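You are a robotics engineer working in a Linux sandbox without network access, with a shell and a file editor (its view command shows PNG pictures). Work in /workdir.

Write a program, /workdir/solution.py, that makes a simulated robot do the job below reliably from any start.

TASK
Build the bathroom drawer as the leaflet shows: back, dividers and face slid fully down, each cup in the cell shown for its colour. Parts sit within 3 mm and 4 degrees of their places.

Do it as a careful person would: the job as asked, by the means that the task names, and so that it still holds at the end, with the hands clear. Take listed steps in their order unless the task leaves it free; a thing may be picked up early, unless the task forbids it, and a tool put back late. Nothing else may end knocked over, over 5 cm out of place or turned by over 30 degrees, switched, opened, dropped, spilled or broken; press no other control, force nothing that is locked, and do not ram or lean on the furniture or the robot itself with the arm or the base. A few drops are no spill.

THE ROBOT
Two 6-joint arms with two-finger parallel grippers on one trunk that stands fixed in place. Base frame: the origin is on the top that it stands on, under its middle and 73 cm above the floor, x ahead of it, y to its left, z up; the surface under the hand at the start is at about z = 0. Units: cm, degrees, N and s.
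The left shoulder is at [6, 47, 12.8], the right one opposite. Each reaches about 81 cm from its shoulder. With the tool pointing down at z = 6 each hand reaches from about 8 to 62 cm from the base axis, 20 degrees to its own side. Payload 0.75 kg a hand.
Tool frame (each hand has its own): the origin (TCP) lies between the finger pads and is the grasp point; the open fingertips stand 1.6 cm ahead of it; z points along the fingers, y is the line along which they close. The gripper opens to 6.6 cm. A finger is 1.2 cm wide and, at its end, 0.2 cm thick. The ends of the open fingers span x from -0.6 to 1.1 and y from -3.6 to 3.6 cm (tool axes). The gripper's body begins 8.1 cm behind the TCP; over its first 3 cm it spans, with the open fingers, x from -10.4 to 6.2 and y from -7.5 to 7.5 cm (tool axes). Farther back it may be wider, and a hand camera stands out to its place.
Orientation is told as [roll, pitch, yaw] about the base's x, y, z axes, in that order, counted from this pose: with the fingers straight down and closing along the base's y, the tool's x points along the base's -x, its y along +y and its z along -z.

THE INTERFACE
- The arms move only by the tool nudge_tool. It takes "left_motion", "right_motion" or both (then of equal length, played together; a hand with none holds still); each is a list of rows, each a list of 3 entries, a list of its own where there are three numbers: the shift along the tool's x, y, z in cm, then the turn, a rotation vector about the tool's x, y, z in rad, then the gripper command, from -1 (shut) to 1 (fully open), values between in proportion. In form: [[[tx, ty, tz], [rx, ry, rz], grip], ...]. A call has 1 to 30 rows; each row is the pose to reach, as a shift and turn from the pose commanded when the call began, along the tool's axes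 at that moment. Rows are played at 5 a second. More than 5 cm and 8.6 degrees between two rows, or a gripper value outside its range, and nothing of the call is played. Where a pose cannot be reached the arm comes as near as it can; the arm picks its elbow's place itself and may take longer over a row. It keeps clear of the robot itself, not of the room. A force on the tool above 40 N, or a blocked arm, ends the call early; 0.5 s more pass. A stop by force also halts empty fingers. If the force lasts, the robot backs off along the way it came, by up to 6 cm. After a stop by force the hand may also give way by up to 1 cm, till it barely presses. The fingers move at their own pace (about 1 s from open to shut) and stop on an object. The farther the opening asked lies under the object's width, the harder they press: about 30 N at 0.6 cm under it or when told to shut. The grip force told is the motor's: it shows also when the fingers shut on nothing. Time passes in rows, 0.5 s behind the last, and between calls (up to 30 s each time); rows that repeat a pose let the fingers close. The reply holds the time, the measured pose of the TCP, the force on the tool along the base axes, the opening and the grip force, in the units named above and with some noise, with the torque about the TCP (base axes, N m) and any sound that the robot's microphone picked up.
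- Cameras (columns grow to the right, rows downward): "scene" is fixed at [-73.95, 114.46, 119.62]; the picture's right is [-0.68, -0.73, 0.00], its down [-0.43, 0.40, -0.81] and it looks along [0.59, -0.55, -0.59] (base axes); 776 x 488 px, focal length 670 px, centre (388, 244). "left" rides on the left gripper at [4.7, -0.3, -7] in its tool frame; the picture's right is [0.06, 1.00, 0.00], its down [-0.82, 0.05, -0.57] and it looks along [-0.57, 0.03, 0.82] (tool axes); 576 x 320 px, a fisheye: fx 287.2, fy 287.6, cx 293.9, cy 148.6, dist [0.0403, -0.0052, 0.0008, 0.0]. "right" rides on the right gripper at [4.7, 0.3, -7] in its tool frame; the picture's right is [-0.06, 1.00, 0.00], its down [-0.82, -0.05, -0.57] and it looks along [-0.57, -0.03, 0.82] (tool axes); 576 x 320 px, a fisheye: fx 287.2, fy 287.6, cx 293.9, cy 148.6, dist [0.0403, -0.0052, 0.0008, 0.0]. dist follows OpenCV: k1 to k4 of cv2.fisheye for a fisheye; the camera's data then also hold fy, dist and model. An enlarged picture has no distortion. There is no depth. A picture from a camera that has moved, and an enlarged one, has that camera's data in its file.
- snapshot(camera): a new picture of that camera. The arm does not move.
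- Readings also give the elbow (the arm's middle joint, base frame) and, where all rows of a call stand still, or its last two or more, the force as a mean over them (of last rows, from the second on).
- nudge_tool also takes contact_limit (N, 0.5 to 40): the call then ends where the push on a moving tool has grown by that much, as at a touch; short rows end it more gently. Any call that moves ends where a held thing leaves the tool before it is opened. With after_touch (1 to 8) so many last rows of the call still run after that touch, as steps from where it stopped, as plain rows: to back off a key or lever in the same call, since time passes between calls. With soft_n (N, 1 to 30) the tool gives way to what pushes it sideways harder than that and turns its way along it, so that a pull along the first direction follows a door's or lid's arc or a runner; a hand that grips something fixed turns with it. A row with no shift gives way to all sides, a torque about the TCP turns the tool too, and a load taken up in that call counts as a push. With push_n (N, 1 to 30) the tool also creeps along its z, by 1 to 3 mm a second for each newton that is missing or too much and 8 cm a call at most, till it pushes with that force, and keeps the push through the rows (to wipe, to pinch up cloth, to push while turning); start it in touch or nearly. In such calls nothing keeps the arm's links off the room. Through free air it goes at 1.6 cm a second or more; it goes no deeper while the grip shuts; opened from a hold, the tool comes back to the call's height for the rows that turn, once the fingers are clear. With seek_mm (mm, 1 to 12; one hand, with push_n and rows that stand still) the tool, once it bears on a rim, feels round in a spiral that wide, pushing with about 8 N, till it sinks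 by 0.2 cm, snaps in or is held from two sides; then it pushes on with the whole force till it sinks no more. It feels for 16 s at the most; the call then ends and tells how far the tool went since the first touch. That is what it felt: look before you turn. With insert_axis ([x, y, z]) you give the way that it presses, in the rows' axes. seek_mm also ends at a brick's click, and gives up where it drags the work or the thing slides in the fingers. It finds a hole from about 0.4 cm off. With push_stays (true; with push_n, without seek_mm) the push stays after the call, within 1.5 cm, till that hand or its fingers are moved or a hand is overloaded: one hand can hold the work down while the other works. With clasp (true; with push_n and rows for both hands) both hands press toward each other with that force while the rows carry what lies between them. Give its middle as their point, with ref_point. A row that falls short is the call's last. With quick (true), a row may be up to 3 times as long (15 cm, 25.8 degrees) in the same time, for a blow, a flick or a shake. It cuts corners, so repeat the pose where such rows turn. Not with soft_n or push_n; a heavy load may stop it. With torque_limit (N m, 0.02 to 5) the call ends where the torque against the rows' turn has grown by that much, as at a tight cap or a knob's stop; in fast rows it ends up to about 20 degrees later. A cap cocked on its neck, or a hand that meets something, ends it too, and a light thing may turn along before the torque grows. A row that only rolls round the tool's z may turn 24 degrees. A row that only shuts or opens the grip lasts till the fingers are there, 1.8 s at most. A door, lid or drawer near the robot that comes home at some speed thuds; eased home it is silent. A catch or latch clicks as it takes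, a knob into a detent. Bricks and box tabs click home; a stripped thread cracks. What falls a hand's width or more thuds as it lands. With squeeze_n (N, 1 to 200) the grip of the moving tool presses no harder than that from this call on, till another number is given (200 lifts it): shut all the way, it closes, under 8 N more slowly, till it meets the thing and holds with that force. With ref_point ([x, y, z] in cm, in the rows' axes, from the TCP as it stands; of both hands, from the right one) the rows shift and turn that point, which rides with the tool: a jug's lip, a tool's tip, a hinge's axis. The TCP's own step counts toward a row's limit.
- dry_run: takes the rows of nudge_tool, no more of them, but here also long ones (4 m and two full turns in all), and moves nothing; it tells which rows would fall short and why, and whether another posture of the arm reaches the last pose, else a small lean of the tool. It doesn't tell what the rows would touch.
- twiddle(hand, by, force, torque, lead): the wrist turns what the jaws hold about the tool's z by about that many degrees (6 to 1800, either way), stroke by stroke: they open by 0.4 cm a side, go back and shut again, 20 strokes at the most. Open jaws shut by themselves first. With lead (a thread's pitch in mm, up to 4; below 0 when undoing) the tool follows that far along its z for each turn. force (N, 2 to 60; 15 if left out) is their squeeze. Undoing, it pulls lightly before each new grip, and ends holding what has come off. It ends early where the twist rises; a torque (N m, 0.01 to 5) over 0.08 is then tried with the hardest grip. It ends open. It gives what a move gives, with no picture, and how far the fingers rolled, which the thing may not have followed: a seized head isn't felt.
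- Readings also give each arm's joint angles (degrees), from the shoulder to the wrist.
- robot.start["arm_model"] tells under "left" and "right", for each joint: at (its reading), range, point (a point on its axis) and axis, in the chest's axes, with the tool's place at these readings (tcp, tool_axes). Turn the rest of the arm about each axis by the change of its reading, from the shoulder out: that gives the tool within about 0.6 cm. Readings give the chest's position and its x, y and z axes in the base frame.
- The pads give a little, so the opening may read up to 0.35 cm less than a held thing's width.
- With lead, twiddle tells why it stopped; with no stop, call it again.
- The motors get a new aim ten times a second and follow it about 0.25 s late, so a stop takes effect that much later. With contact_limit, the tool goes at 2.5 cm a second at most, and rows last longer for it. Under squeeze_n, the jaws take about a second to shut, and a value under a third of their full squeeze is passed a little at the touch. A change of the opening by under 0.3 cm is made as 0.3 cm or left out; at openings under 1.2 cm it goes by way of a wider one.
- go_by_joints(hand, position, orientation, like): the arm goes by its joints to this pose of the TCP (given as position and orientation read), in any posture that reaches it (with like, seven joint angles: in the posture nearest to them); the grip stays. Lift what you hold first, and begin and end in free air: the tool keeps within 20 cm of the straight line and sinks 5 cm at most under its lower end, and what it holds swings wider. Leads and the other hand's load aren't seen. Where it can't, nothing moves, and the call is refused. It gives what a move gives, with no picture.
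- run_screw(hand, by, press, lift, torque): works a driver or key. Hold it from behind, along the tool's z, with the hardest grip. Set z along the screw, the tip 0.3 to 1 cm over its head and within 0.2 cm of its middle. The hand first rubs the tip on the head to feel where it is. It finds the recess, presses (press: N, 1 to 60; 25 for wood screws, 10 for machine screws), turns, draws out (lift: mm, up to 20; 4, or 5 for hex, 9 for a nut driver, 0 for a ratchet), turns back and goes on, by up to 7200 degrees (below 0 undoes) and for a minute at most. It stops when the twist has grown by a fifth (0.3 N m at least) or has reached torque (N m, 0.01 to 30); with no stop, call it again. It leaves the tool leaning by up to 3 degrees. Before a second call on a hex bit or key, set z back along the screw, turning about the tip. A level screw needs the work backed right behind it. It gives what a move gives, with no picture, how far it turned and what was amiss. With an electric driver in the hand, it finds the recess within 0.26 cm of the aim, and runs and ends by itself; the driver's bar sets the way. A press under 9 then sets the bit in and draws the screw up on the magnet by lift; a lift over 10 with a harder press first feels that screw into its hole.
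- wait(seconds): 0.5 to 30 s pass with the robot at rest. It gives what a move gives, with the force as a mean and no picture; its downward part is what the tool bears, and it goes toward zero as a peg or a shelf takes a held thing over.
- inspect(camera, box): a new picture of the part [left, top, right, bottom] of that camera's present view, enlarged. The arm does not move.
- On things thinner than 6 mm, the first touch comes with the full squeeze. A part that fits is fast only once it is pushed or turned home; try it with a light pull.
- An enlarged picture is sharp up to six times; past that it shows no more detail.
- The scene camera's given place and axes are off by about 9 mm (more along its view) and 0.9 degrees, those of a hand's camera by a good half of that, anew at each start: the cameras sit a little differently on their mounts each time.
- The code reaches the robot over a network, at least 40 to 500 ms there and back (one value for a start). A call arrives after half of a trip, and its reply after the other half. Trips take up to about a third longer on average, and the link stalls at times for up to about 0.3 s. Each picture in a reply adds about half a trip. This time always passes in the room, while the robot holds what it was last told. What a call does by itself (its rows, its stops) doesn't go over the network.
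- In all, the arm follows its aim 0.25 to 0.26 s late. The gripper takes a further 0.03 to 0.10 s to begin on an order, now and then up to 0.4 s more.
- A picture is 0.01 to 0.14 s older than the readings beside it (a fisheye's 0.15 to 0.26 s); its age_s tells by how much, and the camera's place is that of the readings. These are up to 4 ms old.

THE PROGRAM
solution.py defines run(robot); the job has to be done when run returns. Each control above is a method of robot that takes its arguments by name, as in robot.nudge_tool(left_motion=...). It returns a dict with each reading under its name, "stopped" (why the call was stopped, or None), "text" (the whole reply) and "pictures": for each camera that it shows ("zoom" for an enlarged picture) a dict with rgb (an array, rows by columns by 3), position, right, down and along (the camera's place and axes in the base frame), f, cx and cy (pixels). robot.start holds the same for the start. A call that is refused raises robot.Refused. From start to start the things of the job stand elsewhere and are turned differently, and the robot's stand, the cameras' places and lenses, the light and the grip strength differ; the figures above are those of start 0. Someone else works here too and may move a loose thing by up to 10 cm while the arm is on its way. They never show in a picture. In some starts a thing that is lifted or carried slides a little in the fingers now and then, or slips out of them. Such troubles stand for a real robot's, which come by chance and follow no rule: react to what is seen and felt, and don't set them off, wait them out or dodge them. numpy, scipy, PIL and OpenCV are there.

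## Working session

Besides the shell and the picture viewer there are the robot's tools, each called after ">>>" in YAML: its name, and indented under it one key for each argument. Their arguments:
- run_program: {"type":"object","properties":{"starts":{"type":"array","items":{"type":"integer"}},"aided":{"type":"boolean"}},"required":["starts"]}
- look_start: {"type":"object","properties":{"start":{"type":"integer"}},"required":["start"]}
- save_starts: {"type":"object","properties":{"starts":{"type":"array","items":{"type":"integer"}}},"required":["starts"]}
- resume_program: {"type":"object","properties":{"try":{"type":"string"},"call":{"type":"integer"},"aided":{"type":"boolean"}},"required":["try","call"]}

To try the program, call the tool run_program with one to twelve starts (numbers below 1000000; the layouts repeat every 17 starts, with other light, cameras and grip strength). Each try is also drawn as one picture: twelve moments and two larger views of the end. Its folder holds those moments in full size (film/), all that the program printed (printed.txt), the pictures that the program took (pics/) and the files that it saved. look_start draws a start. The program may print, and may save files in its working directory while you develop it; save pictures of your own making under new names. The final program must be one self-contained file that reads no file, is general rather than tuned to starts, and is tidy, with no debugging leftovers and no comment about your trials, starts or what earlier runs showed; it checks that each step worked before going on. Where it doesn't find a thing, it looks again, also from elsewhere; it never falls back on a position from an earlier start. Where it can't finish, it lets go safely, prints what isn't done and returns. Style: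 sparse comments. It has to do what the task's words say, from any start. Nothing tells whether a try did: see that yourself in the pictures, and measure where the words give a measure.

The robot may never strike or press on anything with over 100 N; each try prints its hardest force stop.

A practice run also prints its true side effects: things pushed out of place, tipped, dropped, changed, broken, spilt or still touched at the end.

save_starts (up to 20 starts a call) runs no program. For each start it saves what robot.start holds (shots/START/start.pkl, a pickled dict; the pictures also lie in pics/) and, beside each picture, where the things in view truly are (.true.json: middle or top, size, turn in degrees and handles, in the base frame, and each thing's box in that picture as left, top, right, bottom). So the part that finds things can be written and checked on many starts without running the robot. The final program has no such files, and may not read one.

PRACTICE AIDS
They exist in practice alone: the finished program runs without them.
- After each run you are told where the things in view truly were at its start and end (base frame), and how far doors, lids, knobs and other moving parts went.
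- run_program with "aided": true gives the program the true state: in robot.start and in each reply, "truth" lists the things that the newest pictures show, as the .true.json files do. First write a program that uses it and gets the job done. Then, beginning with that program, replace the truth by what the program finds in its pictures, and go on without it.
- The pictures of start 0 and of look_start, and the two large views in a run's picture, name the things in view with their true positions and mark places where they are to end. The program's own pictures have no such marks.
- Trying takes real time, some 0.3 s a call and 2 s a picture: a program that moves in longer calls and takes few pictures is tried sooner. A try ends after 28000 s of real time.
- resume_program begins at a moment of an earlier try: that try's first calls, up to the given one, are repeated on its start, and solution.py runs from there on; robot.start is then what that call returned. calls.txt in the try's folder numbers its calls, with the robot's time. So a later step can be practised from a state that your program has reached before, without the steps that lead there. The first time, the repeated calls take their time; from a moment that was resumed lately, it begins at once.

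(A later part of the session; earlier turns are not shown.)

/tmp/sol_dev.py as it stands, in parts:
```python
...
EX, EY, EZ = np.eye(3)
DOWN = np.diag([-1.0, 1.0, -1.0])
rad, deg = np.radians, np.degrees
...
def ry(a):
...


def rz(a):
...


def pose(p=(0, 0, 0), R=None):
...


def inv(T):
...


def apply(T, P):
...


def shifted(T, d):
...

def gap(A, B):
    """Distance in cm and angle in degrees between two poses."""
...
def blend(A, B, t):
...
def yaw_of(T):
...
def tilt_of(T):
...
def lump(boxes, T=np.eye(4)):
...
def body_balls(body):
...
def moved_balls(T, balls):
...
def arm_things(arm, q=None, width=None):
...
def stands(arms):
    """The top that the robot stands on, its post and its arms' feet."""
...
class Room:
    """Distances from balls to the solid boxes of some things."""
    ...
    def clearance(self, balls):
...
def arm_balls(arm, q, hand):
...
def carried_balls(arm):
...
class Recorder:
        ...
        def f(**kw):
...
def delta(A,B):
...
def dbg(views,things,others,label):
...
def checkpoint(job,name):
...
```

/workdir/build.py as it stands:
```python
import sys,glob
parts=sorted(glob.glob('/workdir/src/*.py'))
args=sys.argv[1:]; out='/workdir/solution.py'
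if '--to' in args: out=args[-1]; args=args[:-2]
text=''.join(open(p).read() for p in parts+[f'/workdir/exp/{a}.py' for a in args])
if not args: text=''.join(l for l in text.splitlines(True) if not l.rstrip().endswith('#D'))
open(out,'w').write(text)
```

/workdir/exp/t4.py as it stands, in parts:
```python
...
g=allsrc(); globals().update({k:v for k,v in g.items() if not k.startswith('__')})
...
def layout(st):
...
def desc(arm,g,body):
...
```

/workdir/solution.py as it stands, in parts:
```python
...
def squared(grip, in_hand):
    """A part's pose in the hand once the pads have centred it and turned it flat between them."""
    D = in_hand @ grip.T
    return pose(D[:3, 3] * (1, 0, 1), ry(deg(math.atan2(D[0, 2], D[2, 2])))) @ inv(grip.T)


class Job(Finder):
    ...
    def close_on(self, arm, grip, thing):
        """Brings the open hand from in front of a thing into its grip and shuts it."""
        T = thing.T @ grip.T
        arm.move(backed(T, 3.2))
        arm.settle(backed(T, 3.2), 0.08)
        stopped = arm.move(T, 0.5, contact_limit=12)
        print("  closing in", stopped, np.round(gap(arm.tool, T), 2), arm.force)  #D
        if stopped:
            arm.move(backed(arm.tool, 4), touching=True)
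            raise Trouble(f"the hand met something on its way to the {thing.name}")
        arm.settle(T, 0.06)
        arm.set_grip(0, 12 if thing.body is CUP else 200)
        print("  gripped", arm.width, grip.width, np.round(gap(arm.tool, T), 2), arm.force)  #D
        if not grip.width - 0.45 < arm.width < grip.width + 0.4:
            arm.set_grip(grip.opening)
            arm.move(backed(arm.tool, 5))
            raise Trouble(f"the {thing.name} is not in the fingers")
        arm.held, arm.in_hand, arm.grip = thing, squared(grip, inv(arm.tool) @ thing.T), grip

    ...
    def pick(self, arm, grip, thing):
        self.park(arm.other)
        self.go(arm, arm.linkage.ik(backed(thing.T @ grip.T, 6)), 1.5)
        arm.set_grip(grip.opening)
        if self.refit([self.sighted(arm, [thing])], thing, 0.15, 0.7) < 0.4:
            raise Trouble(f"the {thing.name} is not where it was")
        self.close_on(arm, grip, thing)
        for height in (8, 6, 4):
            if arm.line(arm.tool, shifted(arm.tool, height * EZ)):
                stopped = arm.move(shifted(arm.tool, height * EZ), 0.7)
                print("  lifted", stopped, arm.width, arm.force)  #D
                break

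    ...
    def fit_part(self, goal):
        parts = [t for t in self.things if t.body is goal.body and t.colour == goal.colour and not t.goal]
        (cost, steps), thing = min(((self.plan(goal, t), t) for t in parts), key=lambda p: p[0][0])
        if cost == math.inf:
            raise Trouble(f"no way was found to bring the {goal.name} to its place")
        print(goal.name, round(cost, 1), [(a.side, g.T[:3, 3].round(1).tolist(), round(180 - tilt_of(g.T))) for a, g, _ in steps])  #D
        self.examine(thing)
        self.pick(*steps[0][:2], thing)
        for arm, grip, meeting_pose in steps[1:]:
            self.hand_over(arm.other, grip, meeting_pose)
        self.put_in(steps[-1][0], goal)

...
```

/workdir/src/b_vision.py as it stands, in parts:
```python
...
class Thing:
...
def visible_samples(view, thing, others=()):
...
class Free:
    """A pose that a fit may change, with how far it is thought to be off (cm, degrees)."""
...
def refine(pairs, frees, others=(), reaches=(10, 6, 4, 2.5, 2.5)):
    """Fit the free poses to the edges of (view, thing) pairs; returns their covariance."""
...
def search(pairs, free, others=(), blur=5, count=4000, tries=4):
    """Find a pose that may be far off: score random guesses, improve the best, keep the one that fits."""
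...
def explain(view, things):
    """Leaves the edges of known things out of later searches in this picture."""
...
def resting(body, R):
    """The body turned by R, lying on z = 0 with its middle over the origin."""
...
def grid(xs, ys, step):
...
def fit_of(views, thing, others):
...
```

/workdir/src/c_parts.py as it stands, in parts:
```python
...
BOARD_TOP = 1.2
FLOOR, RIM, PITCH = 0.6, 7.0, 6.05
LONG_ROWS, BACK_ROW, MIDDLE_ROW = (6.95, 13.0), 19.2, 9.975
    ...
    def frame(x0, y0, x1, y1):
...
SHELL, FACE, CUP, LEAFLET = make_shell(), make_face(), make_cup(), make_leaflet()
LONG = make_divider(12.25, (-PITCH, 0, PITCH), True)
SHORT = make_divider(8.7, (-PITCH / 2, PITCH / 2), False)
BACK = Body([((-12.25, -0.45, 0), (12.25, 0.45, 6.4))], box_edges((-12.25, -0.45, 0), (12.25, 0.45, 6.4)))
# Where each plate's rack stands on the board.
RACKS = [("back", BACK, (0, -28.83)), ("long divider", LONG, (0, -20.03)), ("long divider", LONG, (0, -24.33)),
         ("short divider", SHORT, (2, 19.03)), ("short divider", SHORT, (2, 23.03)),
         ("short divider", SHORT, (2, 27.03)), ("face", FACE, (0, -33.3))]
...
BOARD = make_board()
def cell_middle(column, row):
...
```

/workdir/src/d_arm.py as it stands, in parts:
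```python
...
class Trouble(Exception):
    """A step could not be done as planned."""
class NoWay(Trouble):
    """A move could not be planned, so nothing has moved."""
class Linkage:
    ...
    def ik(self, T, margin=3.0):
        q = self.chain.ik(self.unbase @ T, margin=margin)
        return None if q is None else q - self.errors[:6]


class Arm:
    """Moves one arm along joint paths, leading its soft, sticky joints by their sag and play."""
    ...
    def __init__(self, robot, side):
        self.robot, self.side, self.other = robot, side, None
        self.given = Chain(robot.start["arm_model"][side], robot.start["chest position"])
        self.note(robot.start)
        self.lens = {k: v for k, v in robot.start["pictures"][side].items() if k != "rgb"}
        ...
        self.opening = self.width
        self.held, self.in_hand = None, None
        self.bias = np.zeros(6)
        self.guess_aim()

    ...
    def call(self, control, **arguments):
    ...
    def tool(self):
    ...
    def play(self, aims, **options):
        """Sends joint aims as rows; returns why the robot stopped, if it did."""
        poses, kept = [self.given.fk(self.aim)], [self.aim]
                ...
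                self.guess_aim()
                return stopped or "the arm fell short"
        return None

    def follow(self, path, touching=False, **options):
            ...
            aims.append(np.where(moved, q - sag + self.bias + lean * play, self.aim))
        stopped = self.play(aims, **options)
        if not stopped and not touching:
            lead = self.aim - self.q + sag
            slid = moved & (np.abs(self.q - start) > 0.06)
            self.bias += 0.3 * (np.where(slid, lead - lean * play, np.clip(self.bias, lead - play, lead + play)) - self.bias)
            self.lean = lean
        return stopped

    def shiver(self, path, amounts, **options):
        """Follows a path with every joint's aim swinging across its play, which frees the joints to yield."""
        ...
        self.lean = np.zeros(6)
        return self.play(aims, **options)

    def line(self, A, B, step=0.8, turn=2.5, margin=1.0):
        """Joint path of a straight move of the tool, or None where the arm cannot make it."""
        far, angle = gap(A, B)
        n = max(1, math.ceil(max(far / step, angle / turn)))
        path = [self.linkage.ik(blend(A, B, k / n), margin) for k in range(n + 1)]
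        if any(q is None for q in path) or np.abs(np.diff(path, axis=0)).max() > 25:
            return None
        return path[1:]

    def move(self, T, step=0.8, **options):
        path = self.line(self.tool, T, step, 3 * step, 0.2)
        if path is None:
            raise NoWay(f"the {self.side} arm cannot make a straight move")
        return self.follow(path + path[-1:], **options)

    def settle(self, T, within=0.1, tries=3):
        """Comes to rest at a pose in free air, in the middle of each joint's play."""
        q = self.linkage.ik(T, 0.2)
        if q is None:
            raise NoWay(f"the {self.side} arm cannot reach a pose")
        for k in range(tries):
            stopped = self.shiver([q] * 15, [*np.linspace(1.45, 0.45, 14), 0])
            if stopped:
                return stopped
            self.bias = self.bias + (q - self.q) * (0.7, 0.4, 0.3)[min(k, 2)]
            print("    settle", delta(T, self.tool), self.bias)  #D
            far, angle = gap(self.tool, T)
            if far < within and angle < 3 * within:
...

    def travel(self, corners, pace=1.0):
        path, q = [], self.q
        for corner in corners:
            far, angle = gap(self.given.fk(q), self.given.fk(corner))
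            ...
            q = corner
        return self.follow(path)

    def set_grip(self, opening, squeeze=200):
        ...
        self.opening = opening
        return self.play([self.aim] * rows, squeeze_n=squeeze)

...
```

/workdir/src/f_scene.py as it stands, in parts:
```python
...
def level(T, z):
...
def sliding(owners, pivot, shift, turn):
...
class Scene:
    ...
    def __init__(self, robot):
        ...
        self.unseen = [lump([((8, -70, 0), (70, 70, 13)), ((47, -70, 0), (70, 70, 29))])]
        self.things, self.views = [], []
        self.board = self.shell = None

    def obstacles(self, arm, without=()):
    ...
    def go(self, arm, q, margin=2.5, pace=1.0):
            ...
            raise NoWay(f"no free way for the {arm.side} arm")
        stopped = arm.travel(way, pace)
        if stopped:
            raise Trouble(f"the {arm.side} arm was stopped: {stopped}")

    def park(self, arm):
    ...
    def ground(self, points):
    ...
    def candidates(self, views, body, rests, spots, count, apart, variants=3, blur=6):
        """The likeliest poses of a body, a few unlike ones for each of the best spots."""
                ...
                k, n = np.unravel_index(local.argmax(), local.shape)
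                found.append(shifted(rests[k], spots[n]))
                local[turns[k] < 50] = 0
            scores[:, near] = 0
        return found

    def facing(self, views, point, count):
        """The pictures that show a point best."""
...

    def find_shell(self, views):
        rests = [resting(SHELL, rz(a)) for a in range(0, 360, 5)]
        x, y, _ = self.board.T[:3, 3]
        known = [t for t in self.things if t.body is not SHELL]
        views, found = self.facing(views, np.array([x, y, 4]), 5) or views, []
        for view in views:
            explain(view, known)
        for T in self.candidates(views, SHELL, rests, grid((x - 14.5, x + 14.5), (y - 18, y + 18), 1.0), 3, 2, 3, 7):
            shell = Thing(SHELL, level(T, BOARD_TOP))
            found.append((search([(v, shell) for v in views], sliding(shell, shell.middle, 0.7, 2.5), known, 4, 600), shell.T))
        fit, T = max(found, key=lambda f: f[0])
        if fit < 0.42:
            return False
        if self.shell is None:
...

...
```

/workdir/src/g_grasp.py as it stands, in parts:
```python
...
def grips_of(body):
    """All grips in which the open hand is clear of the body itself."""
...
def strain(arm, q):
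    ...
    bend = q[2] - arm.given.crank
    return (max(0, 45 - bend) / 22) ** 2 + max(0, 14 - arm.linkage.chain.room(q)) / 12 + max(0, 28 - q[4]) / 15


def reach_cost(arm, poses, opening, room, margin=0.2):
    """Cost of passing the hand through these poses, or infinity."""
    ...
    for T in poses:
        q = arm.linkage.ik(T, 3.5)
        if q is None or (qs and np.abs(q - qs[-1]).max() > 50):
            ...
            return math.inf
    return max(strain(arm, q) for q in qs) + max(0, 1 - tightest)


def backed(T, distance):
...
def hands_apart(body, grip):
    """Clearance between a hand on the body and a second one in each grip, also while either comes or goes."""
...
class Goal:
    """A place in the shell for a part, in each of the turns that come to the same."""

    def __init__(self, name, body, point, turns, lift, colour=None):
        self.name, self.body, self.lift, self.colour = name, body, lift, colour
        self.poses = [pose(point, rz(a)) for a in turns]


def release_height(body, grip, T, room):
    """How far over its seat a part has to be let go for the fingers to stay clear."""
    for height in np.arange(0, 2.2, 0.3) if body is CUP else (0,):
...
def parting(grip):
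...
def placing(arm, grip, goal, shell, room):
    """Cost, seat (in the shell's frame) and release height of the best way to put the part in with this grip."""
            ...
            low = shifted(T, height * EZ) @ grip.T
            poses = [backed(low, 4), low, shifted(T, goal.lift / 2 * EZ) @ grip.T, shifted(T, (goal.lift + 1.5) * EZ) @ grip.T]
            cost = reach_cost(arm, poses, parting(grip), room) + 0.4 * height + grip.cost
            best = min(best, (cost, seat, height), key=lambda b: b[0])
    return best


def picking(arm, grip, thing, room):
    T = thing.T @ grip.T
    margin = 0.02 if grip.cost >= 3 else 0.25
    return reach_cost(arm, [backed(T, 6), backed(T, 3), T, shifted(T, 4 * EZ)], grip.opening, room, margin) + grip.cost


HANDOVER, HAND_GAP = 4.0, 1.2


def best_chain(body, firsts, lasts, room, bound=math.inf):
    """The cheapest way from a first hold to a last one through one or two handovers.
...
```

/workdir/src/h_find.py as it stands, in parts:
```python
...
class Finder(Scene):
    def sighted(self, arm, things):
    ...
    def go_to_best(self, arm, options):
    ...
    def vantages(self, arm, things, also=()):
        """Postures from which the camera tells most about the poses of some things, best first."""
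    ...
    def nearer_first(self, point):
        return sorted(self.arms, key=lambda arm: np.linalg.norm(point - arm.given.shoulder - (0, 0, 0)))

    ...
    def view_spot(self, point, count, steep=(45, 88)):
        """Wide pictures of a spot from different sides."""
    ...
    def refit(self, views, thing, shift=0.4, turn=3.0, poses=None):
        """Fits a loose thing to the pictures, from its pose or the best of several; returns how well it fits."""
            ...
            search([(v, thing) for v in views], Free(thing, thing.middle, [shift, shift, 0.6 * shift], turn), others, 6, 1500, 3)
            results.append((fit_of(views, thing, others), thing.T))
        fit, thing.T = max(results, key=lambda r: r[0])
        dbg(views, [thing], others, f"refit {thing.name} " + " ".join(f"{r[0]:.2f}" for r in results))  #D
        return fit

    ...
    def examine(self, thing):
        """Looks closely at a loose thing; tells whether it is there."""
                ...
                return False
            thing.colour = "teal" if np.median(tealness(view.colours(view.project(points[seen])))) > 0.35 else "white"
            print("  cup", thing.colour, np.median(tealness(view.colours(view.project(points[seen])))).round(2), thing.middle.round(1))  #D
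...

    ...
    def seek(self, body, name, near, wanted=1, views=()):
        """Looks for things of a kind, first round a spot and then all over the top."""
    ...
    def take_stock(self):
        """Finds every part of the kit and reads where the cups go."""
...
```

```bash
cd /workdir && python - <<'EOF'
def sub(p, *pairs):
    s=open(p).read()
    for a,b in pairs:
        assert s.count(a)==1,(p,a,s.count(a))
        s=s.replace(a,b)
    open(p,'w').write(s)
sub('src/d_arm.py',
('''"""Sends joint aims as rows; returns why the robot stopped, if it did."""''','''"""Sends joint aims as rows."""'''),
('''                return stopped or "the arm fell short"
        return None
''','''                raise Trouble(f"the {self.side} arm was stopped: {stopped or 'it fell short'}")
'''),
('''        stopped = self.play(aims, **options)
        if not stopped and not touching:''','''        self.play(aims, **options)
        if not touching:'''),
('''            self.lean = lean
        return stopped
''','''            self.lean = lean
'''),
('''        return self.play(aims, **options)

    def line''','''        self.play(aims, **options)

    def line'''),
('''    def line(self, A, B, step=0.8, turn=2.5, margin=1.0):
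        """Joint path of a straight move of the tool, or None where the arm cannot make it."""
        far, angle = gap(A, B)
        n = max(1, math.ceil(max(far / step, angle / turn)))
        path = [self.linkage.ik(blend(A, B, k / n), margin) for k in range(n + 1)]
        if any(q is None for q in path) or np.abs(np.diff(path, axis=0)).max() > 25:
            return None
        return path[1:]

    def move(self, T, step=0.8, **options):
        path = self.line(self.tool, T, step, 3 * step, 0.2)
        if path is None:
            raise NoWay(f"the {self.side} arm cannot make a straight move")
        return self.follow(path + path[-1:], **options)
''','''    def joint_path(self, poses):
        path = [self.linkage.ik(T, 0.2) for T in poses]
        if any(q is None for q in path) or np.abs(np.diff([self.q] + path, axis=0)).max() > 25:
            raise NoWay(f"the {self.side} arm cannot make a straight move")
        return path

    def line(self, T, step):
        start = self.tool
        far, angle = gap(start, T)
        n = max(1, math.ceil(max(far, angle / 3) / step))
        return self.joint_path([blend(start, T, (k + 1) / n) for k in range(n)])

    def move(self, T, step=0.8, **options):
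        path = self.line(T, step)
        self.follow(path + path[-1:], **options)

    def ease(self, path):
        """Follows a path through a close fit."""
        self.shiver(path + path[-1:] * 4, [1.2] * len(path) + [0.9, 0.7, 0.5, 0])
'''),
('''        q = self.linkage.ik(T, 0.2)
        if q is None:
            raise NoWay(f"the {self.side} arm cannot reach a pose")
        for k in range(tries):
            stopped = self.shiver([q] * 15, [*np.linspace(1.45, 0.45, 14), 0])
            if stopped:
                return stopped
            self.bias = self.bias + (q - self.q) * (0.7, 0.4, 0.3)[min(k, 2)]
            print("    settle", delta(T, self.tool), self.bias)  #D
''','''        q, = self.joint_path([T])
        for _ in range(tries):
            self.shiver([q] * 15, [*np.linspace(1.45, 0.45, 14), 0])
            error = q - self.q
            self.bias = self.bias + 0.85 * error - 0.6 * np.clip(error, -0.2, 0.2)
            print("    settle", delta(T, self.tool), self.bias)  #D
'''),
('''                break
        return None

    def travel''','''                break

    def travel'''),
('''        return self.follow(path)
''','''        self.follow(path)
'''),
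('''        return self.play([self.aim] * rows, squeeze_n=squeeze)''','''        self.play([self.aim] * rows, squeeze_n=squeeze)'''),
('''        self.held, self.in_hand = None, None''','''        self.held = self.in_hand = self.grip = None'''),
)
sub('src/f_scene.py',
('''        stopped = arm.travel(way, pace)
        if stopped:
            raise Trouble(f"the {arm.side} arm was stopped: {stopped}")
''','''        arm.travel(way, pace)
'''),
('''    def find_shell(self, views):
        rests = [resting(SHELL, rz(a)) for a in range(0, 360, 5)]
        x, y, _ = self.board.T[:3, 3]
        known = [t for t in self.things if t.body is not SHELL]
        views, found = self.facing(views, np.array([x, y, 4]), 5) or views, []
        for view in views:
            explain(view, known)
        for T in self.candidates(views, SHELL, rests, grid((x - 14.5, x + 14.5), (y - 18, y + 18), 1.0), 3, 2, 3, 7):
            shell = Thing(SHELL, level(T, BOARD_TOP))
            found.append((search([(v, shell) for v in views], sliding(shell, shell.middle, 0.7, 2.5), known, 4, 600), shell.T))
        fit, T = max(found, key=lambda f: f[0])
        if fit < 0.42:
''','''    def shell_guesses(self, views, middle, turns, known):
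        x, y, _ = middle
        for view in views:
            explain(view, known)
        rests, spots = [resting(SHELL, rz(a)) for a in turns], grid((x - 14.5, x + 14.5), (y - 18, y + 18), 1.0)
        guesses = self.candidates(views, SHELL, rests, spots, 3, 2, 3, 7)
        for view in views:
            explain(view, [])
        return [level(T, BOARD_TOP) for T in guesses]

    def find_shell(self, views):
        known = [t for t in self.things if t.body is not SHELL]
        views, found = self.facing(views, self.board.middle, 5) or views, []
        for T in self.shell_guesses(views, self.board.middle, range(0, 360, 5), known):
            shell = Thing(SHELL, T)
            found.append((search([(v, shell) for v in views], sliding(shell, shell.middle, 0.7, 2.5), known, 4, 600), shell.T))
        fit, T = max(found, key=lambda f: f[0])
        if fit < 0.42:
'''),
('''                found.append(shifted(rests[k], spots[n]))
                local[turns[k] < 50] = 0
''','''                found.append(shifted(rests[k], spots[n]))
                local[turns[k] < 50] = 0
                if not local.any():
                    break
'''),
)
sub('src/g_grasp.py',
('''    return (max(0, 45 - bend) / 22) ** 2 + max(0, 14 - arm.linkage.chain.room(q)) / 12 + max(0, 28 - q[4]) / 15
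''','''    spare = arm.linkage.chain.room(q)
    return (max(0, 45 - bend) / 22) ** 2 + max(0, 14 - spare) / 12 + 3 * max(0, 4 - spare) + max(0, 28 - q[4]) / 15
'''),
('''def reach_cost(arm, poses, opening, room, margin=0.2):''','''def reach_cost(arm, poses, opening, room, margin):'''),
('''arm.linkage.ik(T, 3.5)''','''arm.linkage.ik(T, 1.5)'''),
('''+ max(0, 1 - tightest)
''','''+ max(0, 1 - tightest) + 20 * max(0, margin + 0.15 - tightest)
'''),
('''    """A place in the shell for a part, in each of the turns that come to the same."""

    def __init__(self, name, body, point, turns, lift, colour=None):
        self.name, self.body, self.lift, self.colour = name, body, lift, colour
        self.poses = [pose(point, rz(a)) for a in turns]
''','''    """A place in the shell for a part, in each of the turns that come to the same.

    Gates are the spans of height over the seat in which the part may catch on something."""

    def __init__(self, name, body, point, turns, gates, colour=None):
        self.name, self.body, self.gates, self.colour = name, body, gates, colour
        self.poses = [pose(point, rz(a)) for a in turns]
        self.hover = np.array([0, -1.0 * (body is FACE), RIM - point[2] + 2.5])
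'''),
('''            poses = [backed(low, 4), low, shifted(T, goal.lift / 2 * EZ) @ grip.T, shifted(T, (goal.lift + 1.5) * EZ) @ grip.T]
            cost = reach_cost(arm, poses, parting(grip), room) + 0.4 * height + grip.cost
''','''            poses = [backed(low, 4), low, shifted(T, 4 * EZ) @ grip.T, shell.T @ shifted(seat, goal.hover) @ grip.T]
            cost = reach_cost(arm, poses, parting(grip), room, 0.1) + 0.4 * height + grip.cost
'''),
('''    margin = 0.02 if grip.cost >= 3 else 0.25
''','''    margin = -0.1 if grip.cost >= 3 else 0.15
'''),
('''HANDOVER, HAND_GAP = 4.0, 1.2
''','''def setting_down(arm, grip, T, room):
    low = shifted(T, 0.15 * EZ) @ grip.T
    return reach_cost(arm, [backed(low, 4), low, shifted(low, 4 * EZ)], grip.opening, room, 0.3) + grip.cost


HANDOVER, RELAY, HAND_GAP = 4.0, 2.5, 1.2
'''),
)
sub('src/h_find.py',
('''            results.append((fit_of(views, thing, others), thing.T))
        fit, thing.T = max(results, key=lambda r: r[0])
''','''            fit, shown = fit_of(views, thing, others), sum(len(visible_samples(v, thing, others)) for v in views)
            results.append((fit, (fit - 0.35) * shown, thing.T))
        fit, _, thing.T = max(results, key=lambda r: r[1])
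'''),
('''points[seen])))) > 0.35 else''','''points[seen])))) > 0.18 else'''),
('''point - arm.given.shoulder - (0, 0, 0))''','''point - arm.given.shoulder)'''),
)
EOF
cat > src/i_job.py <<'EOF'


# ---------------------------------------------------------------- handling parts

def squared(grip, in_hand):
    """A part's pose in the hand once the pads have centred it and turned it flat between them."""
    D = in_hand @ grip.T
    return pose(D[:3, 3] * (1, 0, 1), ry(deg(math.atan2(D[0, 2], D[2, 2])))) @ inv(grip.T)


def actual_grip(arm):
    grip = copy.copy(arm.grip)
    grip.T = inv(arm.in_hand)
    return grip


def corner_offsets(thing, T):
    """How far a thing's corners lie from where they would in the pose T, along that pose's axes."""
    return apply(inv(T) @ thing.T, thing.body.corners) - thing.body.corners


class Handler(Finder):
    @property
    def drawer(self):
        return [self.shell] + [t for t in self.things if t.goal]

    def room_for(self, thing):
        return Room([self.stands] + [t for t in self.things if t is not thing])

    def place_drawer(self, T):
        motion = T @ inv(self.shell.T)
        for thing in self.drawer:
            thing.T = motion @ thing.T

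    def track_drawer(self, views):
        """Fits the drawer to the pictures, also where it has been pushed aside; returns how well it fits."""
        drawer, start = self.drawer, self.shell.T
        pairs, others = [(v, t) for v in views for t in drawer], self.things + views[0].others

        def fitted(T, shift, turn):
            self.place_drawer(T)
            return search(pairs, sliding(drawer, self.shell.middle, shift, turn), others, 5, 500, 2), self.shell.T

        best = fitted(start, 0.25, 0.8)
        if best[0] < 0.55:
            turns = yaw_of(start) + np.arange(-50, 51, 4)
            guesses = self.shell_guesses(views, self.shell.middle, turns, [t for t in self.things if t not in drawer])
            other = max((fitted(T, 0.7, 2.5) for T in [start] + guesses), key=lambda f: f[0])
            print("  drawer", round(best[0], 2), "elsewhere", round(other[0], 2), delta(start, other[1]))  #D
            best = other if other[0] > best[0] + 0.08 else best
        self.place_drawer(best[1] if best[0] > 0.4 else start)
        return best[0]

    def find_drawer(self):
        for _ in range(3):
            views = self.view_spot(self.shell.middle, 2)
            if views and self.track_drawer(views) > 0.45:
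                self.drawer_lost = False
                return
        raise Trouble("the drawer was not found again")

    def follow_drawer(self, views):
        before = self.shell.T
        self.drawer_lost = self.track_drawer(views) <= 0.4
        far, angle = gap(before, self.shell.T)
        if self.drawer_lost or far > 1.5 or angle > 4:
            dbg(views, self.drawer, self.things, "drawer moved")  #D
            raise Trouble("the drawer has been moved")

    def measure(self, arm, with_drawer=True):
        """Finds by both cameras how the part sits in the hand, and where the drawer is."""
        part, drawer = arm.held, self.drawer * with_drawer
        far = self.sighted(arm.other, [part] + drawer[:1])
        views, others = [far], self.things + far.others
        before = self.shell.T, arm.in_hand  #D
        if with_drawer:
            views.append(self.sighted(arm, [part]))
            self.follow_drawer(views)
        start, pivot, axes, results = part.T, arm.tool[:3, 3], arm.tool[:3, :3], []
        for wide in (1, 3.5):
            part.T = start
            slip = Free(part, pivot, [0.3 * wide, 0.08, 0.3 * wide], [0.7, 3.5 * wide, 0.7], axes)
            search([(far, part)], slip, others, 6, int(1500 * wide), 3)
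            results.append((fit_of([far], part, others) - 0.025 * wide, part.T, slip))
        _, part.T, slip = max(results, key=lambda r: r[0])
        frees = [Free(v, v.arm.tool[:3, 3], 0.08, 0.2) for v in views] + [slip]
        frees += [sliding(drawer, self.shell.middle, 0.3, 1)] * with_drawer
        refine([(v, t) for v in views for t in [part, self.board] + drawer], frees, others, (4, 2.5, 2.5))
        fit = fit_of([far], part, others)
        dbg(views, [part] + drawer, others, f"measure {fit:.2f} ({results[0][0] - results[1][0]:+.2f}) {fit_of(views, self.shell, others):.2f} shell {delta(before[0], self.shell.T)} slid {delta(arm.tool, part.T @ inv(before[1]))}" + (f" at {delta(self.shell.T @ arm.seat, part.T)}" if with_drawer else ""))  #D
        if fit < 0.45:
            part.T = start
            raise Trouble(f"the {part.name} does not show in the hand")
        arm.in_hand = inv(arm.tool) @ part.T

    def watch(self, arm, things, poses=()):
        """Brings the other hand's camera to a good view, out of the way of this arm in the given tool poses."""
        postures = [q for q in (arm.linkage.ik(T, 0) for T in poses) if q is not None]
        swept = [t for q in postures for t in arm_things(arm, q)]
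        if not self.go_to_best(arm.other, self.vantages(arm.other, things, swept)):
            raise NoWay(f"no camera can be brought to the {things[0].name}")

    def close_on(self, arm, grip, thing):
        """Brings the open hand from in front of a thing into its grip and shuts it."""
        T, arm.grip = thing.T @ grip.T, grip
        arm.move(backed(T, 3.2))
        arm.settle(backed(T, 3.2), 0.12, 2)
        arm.move(T, 0.5, contact_limit=14)
        arm.settle(T, 0.15, 2)
        arm.set_grip(0, 12 if thing.body is CUP else 200)
        print("  gripped", arm.width, grip.width, delta(T, arm.tool), arm.force)  #D
        if not grip.width - 0.45 < arm.width < grip.width + 0.4:
            raise Trouble(f"the {thing.name} is not in the fingers")
        arm.held, arm.in_hand = thing, squared(grip, inv(arm.tool) @ thing.T)

    def let_go(self, arm, opening):
        arm.held = None
        arm.set_grip(opening)
        arm.move(backed(arm.tool, 4))

    def lift(self, arm, gently=False):
        for height in (10, 8, 6, 4, 2):
            try:
                path = arm.line(shifted(arm.tool, height * EZ), 0.3 if gently else 0.7)
            except NoWay:
                continue
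            return arm.ease(path) if gently else arm.follow(path)

    def pick(self, arm, grip, thing):
        self.park(arm.other)
        self.go(arm, arm.linkage.ik(backed(thing.T @ grip.T, 6), 0.5), 1.5)
        arm.set_grip(grip.opening)
        before = thing.T
        if self.refit([self.sighted(arm, [thing])], thing, 0.15, 0.7) < 0.45:
            thing.T = before
            raise Trouble(f"the {thing.name} is not where it was")
        self.close_on(arm, grip, thing)
        self.lift(arm)

    def hand_over(self, giver, grip, meeting_pose):
        taker, part = giver.other, giver.held
        self.go(giver, giver.linkage.ik(meeting_pose @ inv(giver.in_hand), 1))
        self.watch(giver, [part])
        self.measure(giver, False)
        if gap(part.T, meeting_pose)[0] > 0.4:
            giver.move(meeting_pose @ inv(giver.in_hand))
            self.measure(giver, False)
        if hands_apart(part.body, actual_grip(giver))[grip] < 0.5:
            raise Trouble(f"the {part.name} has slid in the fingers")
        taker.set_grip(grip.opening)
        self.go(taker, taker.linkage.ik(backed(part.T @ grip.T, 6), 1), 1.5)
        self.close_on(taker, grip, part)
        self.let_go(giver, giver.grip.opening)
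        self.park(giver)

    def set_down(self, arm, T):
        part = arm.held
        self.go(arm, arm.linkage.ik(shifted(T, 3 * EZ) @ inv(arm.in_hand), 0.5))
        self.watch(arm, [part], [T @ inv(arm.in_hand), backed(T @ inv(arm.in_hand), 4)])
        self.measure(arm, False)
        arm.move(shifted(T, 0.15 * EZ) @ inv(arm.in_hand), 0.4)
        self.let_go(arm, arm.grip.opening)
        part.T = T

    def align(self, arm, target):
        """Holds the part in free air at a pose in the drawer's frame."""
        for _ in range(3):
            T = self.shell.T @ target @ inv(arm.in_hand)
            arm.move(T, 0.5)
            arm.settle(T, 0.08, 2)
            self.measure(arm)
            if np.abs(corner_offsets(arm.held, self.shell.T @ target)).max() < (0.3 if arm.held.body is CUP else 0.22):
                break

    def work_down(self, arm, seat, top, bottom, play):
        """Lowers the part slowly from one height over its seat to another while it feels from side to side."""
        half, poses = arm.held.body.high[0], []
        for k, t in enumerate(np.linspace(0, 1, 26)):
            x, y, turn = play * min(1, 5 * (1 - t)) * np.sin(2 * math.pi * k / np.array([10, 7, 12.5]))
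            y = min(y, 0.05) if arm.held.body is FACE else y
            offset = pose([0.7 * x, y, top + (bottom - top) * t], rz(deg(turn / max(half, 6))))
            poses.append(self.shell.T @ seat @ offset @ inv(arm.in_hand))
        arm.ease(arm.joint_path(poses))

    def put_in(self, arm, goal):
        part = arm.held

        def plan():
            cost, seat, release = placing(arm, actual_grip(arm), goal, self.shell, self.room_for(part))
            if cost == math.inf:
                raise NoWay(f"the {part.name} cannot be put in as it is held")
            return seat, release

        def tool_at(height):
            return self.shell.T @ shifted(seat, height * EZ) @ inv(arm.in_hand)

        def heights():
            self.measure(arm)
            return corner_offsets(part, self.shell.T @ seat)[:, 2]

        seat, release = plan()
        arm.seat = seat  #D
        self.go(arm, arm.linkage.ik(self.shell.T @ shifted(seat, goal.hover) @ inv(arm.in_hand), 0.5))
        self.watch(arm, [part, self.shell], [tool_at(release), backed(tool_at(release), 4)])
        self.measure(arm)
        release = plan()[1]
        for top, bottom in goal.gates:
            for attempt in range(6):
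                self.align(arm, shifted(seat, (top + 0.3) * EZ))
                self.work_down(arm, seat, top + 0.3, bottom, min(0.08 + 0.04 * attempt, 0.2))
                h = heights()
                print("  GATE", top, attempt, h.min().round(2), h.max().round(2), arm.force)  #D
                if h.max() < bottom + 0.35:
                    break
                arm.ease(arm.line(shifted(arm.tool, (top + 0.3 - h.min()) * EZ), 0.2))
            else:
                raise Trouble(f"the {part.name} keeps catching")
        for attempt in range(4):
            arm.ease(arm.line(tool_at(release + 0.1), 0.18))
            h = heights() - release
            print("  DOWN", attempt, release, h.min().round(2), h.max().round(2), arm.force)  #D
            if h.max() < 0.5 and np.ptp(h) < 0.45:
                break
            arm.ease(arm.line(tool_at(release + h.mean() + 0.4), 0.1))
        else:
            raise Trouble(f"the {part.name} does not slide down")
        self.let_go(arm, parting(arm.grip))
        part.T = self.shell.T @ seat
        if not self.is_seated(part, seat, self.sighted(arm.other, [self.shell, part])):
            raise Trouble(f"the {part.name} is not in its seat")
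        part.goal = goal

    def is_seated(self, part, seat, view):
        """Tells from a picture whether a part is in its seat; if not, it keeps the pose that was seen."""
        self.track_drawer([view])
        part.T = T = self.shell.T @ seat
        others = self.things + view.others
        as_seated = fit_of([view], part, others)
        search([(view, part)], Free(part, part.middle, [0.1, 0.1, 0.6], [1, 2, 1], T[:3, :3]), others, 6, 2000, 3)
        offsets, as_seen = corner_offsets(part, T), fit_of([view], part, others)
        dbg([view], [part], others, f"seated {as_seated:.2f} {as_seen:.2f} {delta(T, part.T)}")  #D
        if (np.abs(offsets[:, 2]).max() < 0.25 and as_seen > 0.45) or as_seated > max(0.5, as_seen - 0.08):
            part.T = T
            return True
        return False
EOF
cat > src/j_job.py <<'EOF'


# ---------------------------------------------------------------- building the drawer

class Job(Handler):
    drawer_lost = False

    def goals(self):
        rim = (RIM - FLOOR, RIM - FLOOR - 0.7)
        goals = [Goal("back", BACK, (0, BACK_ROW, FLOOR), (0, 180), [rim])]
        goals += [Goal("long divider", LONG, (0, y, FLOOR), (0, 180), [rim]) for y in LONG_ROWS[::-1]]
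        goals += [Goal("short divider", SHORT, (x, MIDDLE_ROW, FLOOR), (90, 270), [rim, (2.2, 1.5)]) for x in (0, -PITCH, PITCH)]
        for (column, row), colour in sorted(self.pattern.items(), key=lambda c: -abs(c[0][0] - 1.5) - abs(c[0][1] - 1)):
            goals.append(Goal(colour + " cup", CUP, cell_middle(column, row), range(0, 360, 90), [(rim[0], 3.6)], colour))
        return goals + [Goal("face", FACE, (0, 0, 0), (0,), [(5.4, 4.0)])]

    def free_spots(self, body, R, room):
        """Poses in which a body turned by R rests level and well clear of other things, the roomiest first."""
        rest, found = resting(body, R), []
        for spot in grid((10, 46), (-44, 45), 3):
            grounds = self.ground(1.3 * (apply(rest, body.corners) * (1, 1, 0)) + spot)
            T = shifted(rest, spot + grounds[0] * EZ)
            spare = room.clearance(moved_balls(shifted(T, 0.5 * EZ), body_balls(body)))
            if np.ptp(grounds) == 0 and spare > 1.5:
                found.append((min(spare, 4) - abs(spot[1]) / 15, T))
        return [T for _, T in sorted(found, key=lambda f: -f[0])]

    def relay(self, cup, firsts, lasts, room):
        """The cheapest way to stand a cup where a hand that can put it in gets hold of it."""
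        firsts, lasts = (sorted(holds, key=lambda h: h[0]) for holds in (firsts, lasts))
        lump_of_racks = lump(BOARD.solid[1:], self.board.T)
        around = Room([lump(self.stands.body.solid[1:]), lump_of_racks] + [t for t in self.things if t not in (cup, self.board)])
        best = math.inf, None, None
        for spot in self.free_spots(CUP, np.eye(3), around)[:24:2]:
            for yaw in range(0, 90, 30):
                T = spot @ pose(R=rz(yaw))
                again = min((cost + picking(arm, grip, Thing(CUP, T), room) for cost, arm, grip in lasts[:12]), default=math.inf)
                for (cost, arm, grip), quarter in itertools.product(firsts[:40], range(4)):
                    if cost + again + RELAY < best[0]:
                        there = T @ pose(R=rz(90 * quarter))
                        total = cost + setting_down(arm, grip, there, room) + again + RELAY
                        best = min(best, (total, [(arm, grip, None)], there), key=lambda b: b[0])
        return best

    def plan(self, goal, thing):
        """Cost, holds and, for a cup, a stop on the way, of the best way to bring a thing to its goal."""
        room, holds = self.room_for(thing), list(itertools.product(self.arms, grips_of(goal.body)))
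        firsts = [(0, arm, actual_grip(arm)) for arm in self.arms if arm.held]
        firsts = firsts or [(picking(arm, grip, thing, room), arm, grip) for arm, grip in holds]
        firsts = [hold for hold in firsts if hold[0] < math.inf]
        ways = [(cost + placing(arm, grip, goal, self.shell, room)[0], [(arm, grip, None)], None) for cost, arm, grip in firsts]
        best = min(ways + [(math.inf, None, None)], key=lambda w: w[0])
        if best[0] > HANDOVER + 2:
            lasts = [(placing(arm, grip, goal, self.shell, room)[0], arm, grip) for arm, grip in holds]
            lasts = [hold for hold in lasts if hold[0] < math.inf]
            if goal.body is CUP:
                best = min(best, self.relay(thing, firsts, lasts, room), key=lambda w: w[0])
            cost, steps = best_chain(goal.body, firsts, lasts, room, best[0])
            best = (cost, steps, None) if steps else best
        return best

    def loose_parts(self, goal):
        return [t for t in self.things if t.body is goal.body and t.colour == goal.colour and not t.goal]

    def lose(self, thing):
        self.things.remove(thing)
        self.missing.append(thing)

    def choose(self, goal):
        """A part for the goal, seen just now, with the plan for it."""
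        for arm in self.arms:
            if arm.held:
                return arm.held, self.plan(goal, arm.held)
        for _ in range(4):
            while self.missing:
                thing = self.missing.pop()
                self.seek(thing.body, thing.name, thing.middle * (1, 1, 0) + 3 * EZ)
            if not self.loose_parts(goal):
                self.seek(goal.body, goal.name, self.shell.middle)
            plans = sorted(((t, self.plan(goal, t)) for t in self.loose_parts(goal)), key=lambda p: p[1][0])
            if not plans:
                break
            thing, before = plans[0][0], plans[0][0].T
            if not self.examine(thing):
                self.lose(thing)
            elif thing in self.loose_parts(goal):
                far, angle = gap(before, thing.T)
                return (thing, self.plan(goal, thing)) if far > 0.3 or angle > 2 else plans[0]
        raise Trouble(f"no {goal.name} was found")

    def advance(self, goal):
        """Brings a part to its goal, or to a stop on the way there."""
        if self.drawer_lost:
            self.find_drawer()
        thing, (cost, steps, stop) = self.choose(goal)
        if cost == math.inf:
            raise NoWay(f"no way was found to bring the {goal.name} to its place")
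        print(goal.name, round(cost, 1), [(a.side, g.T[:3, 3].round(1).tolist(), round(180 - tilt_of(g.T))) for a, g, _ in steps], "" if stop is None else stop[:3, 3])  #D
        arm, grip, _ = steps[0]
        if not arm.held:
            self.pick(arm, grip, thing)
        for arm, grip, meeting_pose in steps[1:]:
            self.hand_over(arm.other, grip, meeting_pose)
        if stop is None:
            self.put_in(arm, goal)
        else:
            self.set_down(arm, stop)

    def recover(self):
        """Notes what has been dropped and brings both hands into free air."""
        self.left.call("wait", seconds=1.0)
        for arm in self.arms:
            if arm.held and arm.width < arm.grip.width - 0.45:
                print("  DROPPED", arm.held.name, arm.held.middle)  #D
                if arm.other.held is not arm.held:
                    self.lose(arm.held)
                arm.held = None
        for arm in sorted(self.arms, key=lambda a: bool(a.held)):
            if not arm.held and arm.opening == 0:
                arm.set_grip(arm.grip.opening)
            if Room(self.obstacles(arm)).clearance(arm_balls(arm, arm.q, carried_balls(arm))) < 1.0:
                if arm.held:
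                    self.lift(arm, True)
                else:
                    arm.move(backed(arm.tool, 4))

    def fit_part(self, goal):
        troubled = False
        for _ in range(9):
            try:
                if troubled:
                    self.recover()
                troubled = False
                self.advance(goal)
            except Trouble as trouble:
                print("  TROUBLE", trouble)  #D
                troubled, self.last_trouble = True, trouble
            if any(t.goal and t.goal.key == goal.key for t in self.things):
                return
            checkpoint(self, "again")  #D
        raise self.last_trouble

    def build(self):
        for goal in self.goals():
            if any(t.goal and t.goal.key == goal.key for t in self.things):  #D
                continue  #D
            checkpoint(self, goal.name)  #D
            self.fit_part(goal)
        for arm in self.arms:
            self.park(arm)


def run(robot):
    job = Job(robot)
    job.take_stock()
    job.build()
EOF
git mv src/i_job.py src/i_handle.py 2>/dev/null || mv src/i_job.py src/i_handle.py
python - <<'EOF'
def sub(p, *pairs):
    s=open(p).read()
    for a,b in pairs:
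        assert s.count(a)==1,(p,a,s.count(a))
        s=s.replace(a,b)
    open(p,'w').write(s)
sub('/workdir/src/g_grasp.py',('''        self.poses = [pose(point, rz(a)) for a in turns]
''','''        self.poses, self.key = [pose(point, rz(a)) for a in turns], tuple(point)
'''))
sub('/workdir/src/f_scene.py',('self.things, self.views = [], []','self.things, self.missing, self.views = [], [], []'))
EOF
cat > exp/t6.py <<'EOF'
exec(open('/workdir/exp/t4.py').read().split("if __name__")[0])
for st in [int(a) for a in sys.argv[1:]] or range(17):
    s=layout(st); s.__class__=Job; t0=time.time()
    s.pattern={(0,0):None,(3,2):None,(0,2):None,(3,0):None}; s.pattern={k:'x' for k in s.pattern}
    for t in s.things:
        if t.body is CUP: t.colour='x'
    line=f'{st}:'
    for goal in s.goals():
        (c,steps,stop),thing=min(((s.plan(goal,t),t) for t in s.loose_parts(goal)[:2]),key=lambda p:p[0][0])
        txt='NONE' if c>999 else '>'.join(desc(a,gr,goal.body) for a,gr,_ in steps)+('' if stop is None else f'@{stop[0,3]:.0f},{stop[1,3]:.0f}')
        line+=f' {goal.body is CUP and "C" or goal.name[0].upper()}{c:.0f}'+(':'+txt if c>2.5 else '')
        thing.T=s.shell.T@goal.poses[0]; thing.goal=goal
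    print(line,f'{time.time()-t0:.0f}s',flush=True)
EOF
(python exp/t6.py 0 1 2 3 4 5 6 7 8 > /tmp/a.txt &  python exp/t6.py 9 10 11 12 13 14 15 16 > /tmp/b.txt; wait) 2>&1 | tail; cat /tmp/a.txt /tmp/b.txt
```

```text
0: B0 L0 L2 S0 S1 S0 C3:l(0,6;24) C2 C2 C3:l(-0,6;24) F7:r(0,1;180)>l(0,9;24) 11s
1: B8:r(6,6;36)>l(-2,6;12) L7:r(4,4;24)>l(-4,4;24) L1 S0 S0 S0 C2 C2 C2 C3:l(0,6;24) Finf:NONE 29s
2: B8:r(6,6;24)>l(-4,6;12) L7:r(4,4;24)>l(-4,4;24) L0 S0 S0 S2 C2 C2 C2 C4:l(0,6;24) F1 20s
3: B0 L0 L0 S0 S1 S0 C2 C2 C5:l(1,6;36) C7:l(-0,4;45)@10,16 F11:r(-4,9;36)>l(2,9;36) 14s
4: B1 L0 L0 S1 S1 S1 C4:l(0,6;24) C2 C2 C5:l(-1,6;36) F1 4s
5: B8:r(6,6;24)>l(-4,6;12) L7:r(4,4;24)>l(-4,4;24) L3:r(-2,4;24) S0 S0 S1 C2 C2 C2 C4:l(0,6;24) F1 18s
6: B1 L0 L0 S8:l(-6,4;50)>r(0,4;12) S2 S8:l(-6,4;50)>r(0,4;12) C2 C5:l(0,6;0)@13,1 C4:l(0,6;24) C6:l(-1,6;48) F1 11s
7: B3:r(2,6;24) L1 L0 S0 S0 S0 C2 C2 C2 C2 F1 5s
8: B0 L0 L0 S2 S2 S3:l(5,4;24) C5:l(-1,6;36) C3:r(0,6;24) C2 C5:l(0,6;0)@13,7 F1 5s
9: B0 L0 L1 S0 S0 S0 C2 C2 C3:l(0,6;12) C2 F5:r(-2,9;36) 5s
10: B5:r(-4,6;36) L1 L1 S1 S0 S5:l(-5,4;24) C2 C5:l(1,6;36) C2 C5:l(-1,6;36) F1 4s
11: B2 L1 L1 S0 S0 S1 C2 C4:l(0,6;24) C2 C4:l(-1,6;36) F1 6s
12: B0 L0 L0 S2 S0 S9:l(-6,4;24)>r(5,4;24) C2 C5:l(1,6;36) C2 C5:l(-1,6;36) F1 8s
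13: B8:r(6,6;36)>l(-2,6;12) L4:r(-2,4;24) L0 S0 S0 S1 C2 C2 C2 C4:l(1,6;36) F8:r(0,1;180)>l(0,9;36) 21s
14: B1 L1 L2 S0 S0 Sinf:NONE C3:l(0,6;24) C2 C2 C2 F7:r(-4,9;50) 6s
15: B2 L0 L0 S0 S3:l(0,4;12) S0 C3:l(-0,6;24) C2 C3:l(0,6;24) C2 F1 5s
16: B0 L0 L0 S1 S3:l(0,4;24) S0 C3:l(0,6;24) C3:l(0,6;12) C4:r(0,6;24) C2 F9:r(-4,9;36) 7s
```

```bash
cd /workdir && python build.py harness && python -m pyflakes solution.py 2>/dev/null | head
```

```text
(no output)
```

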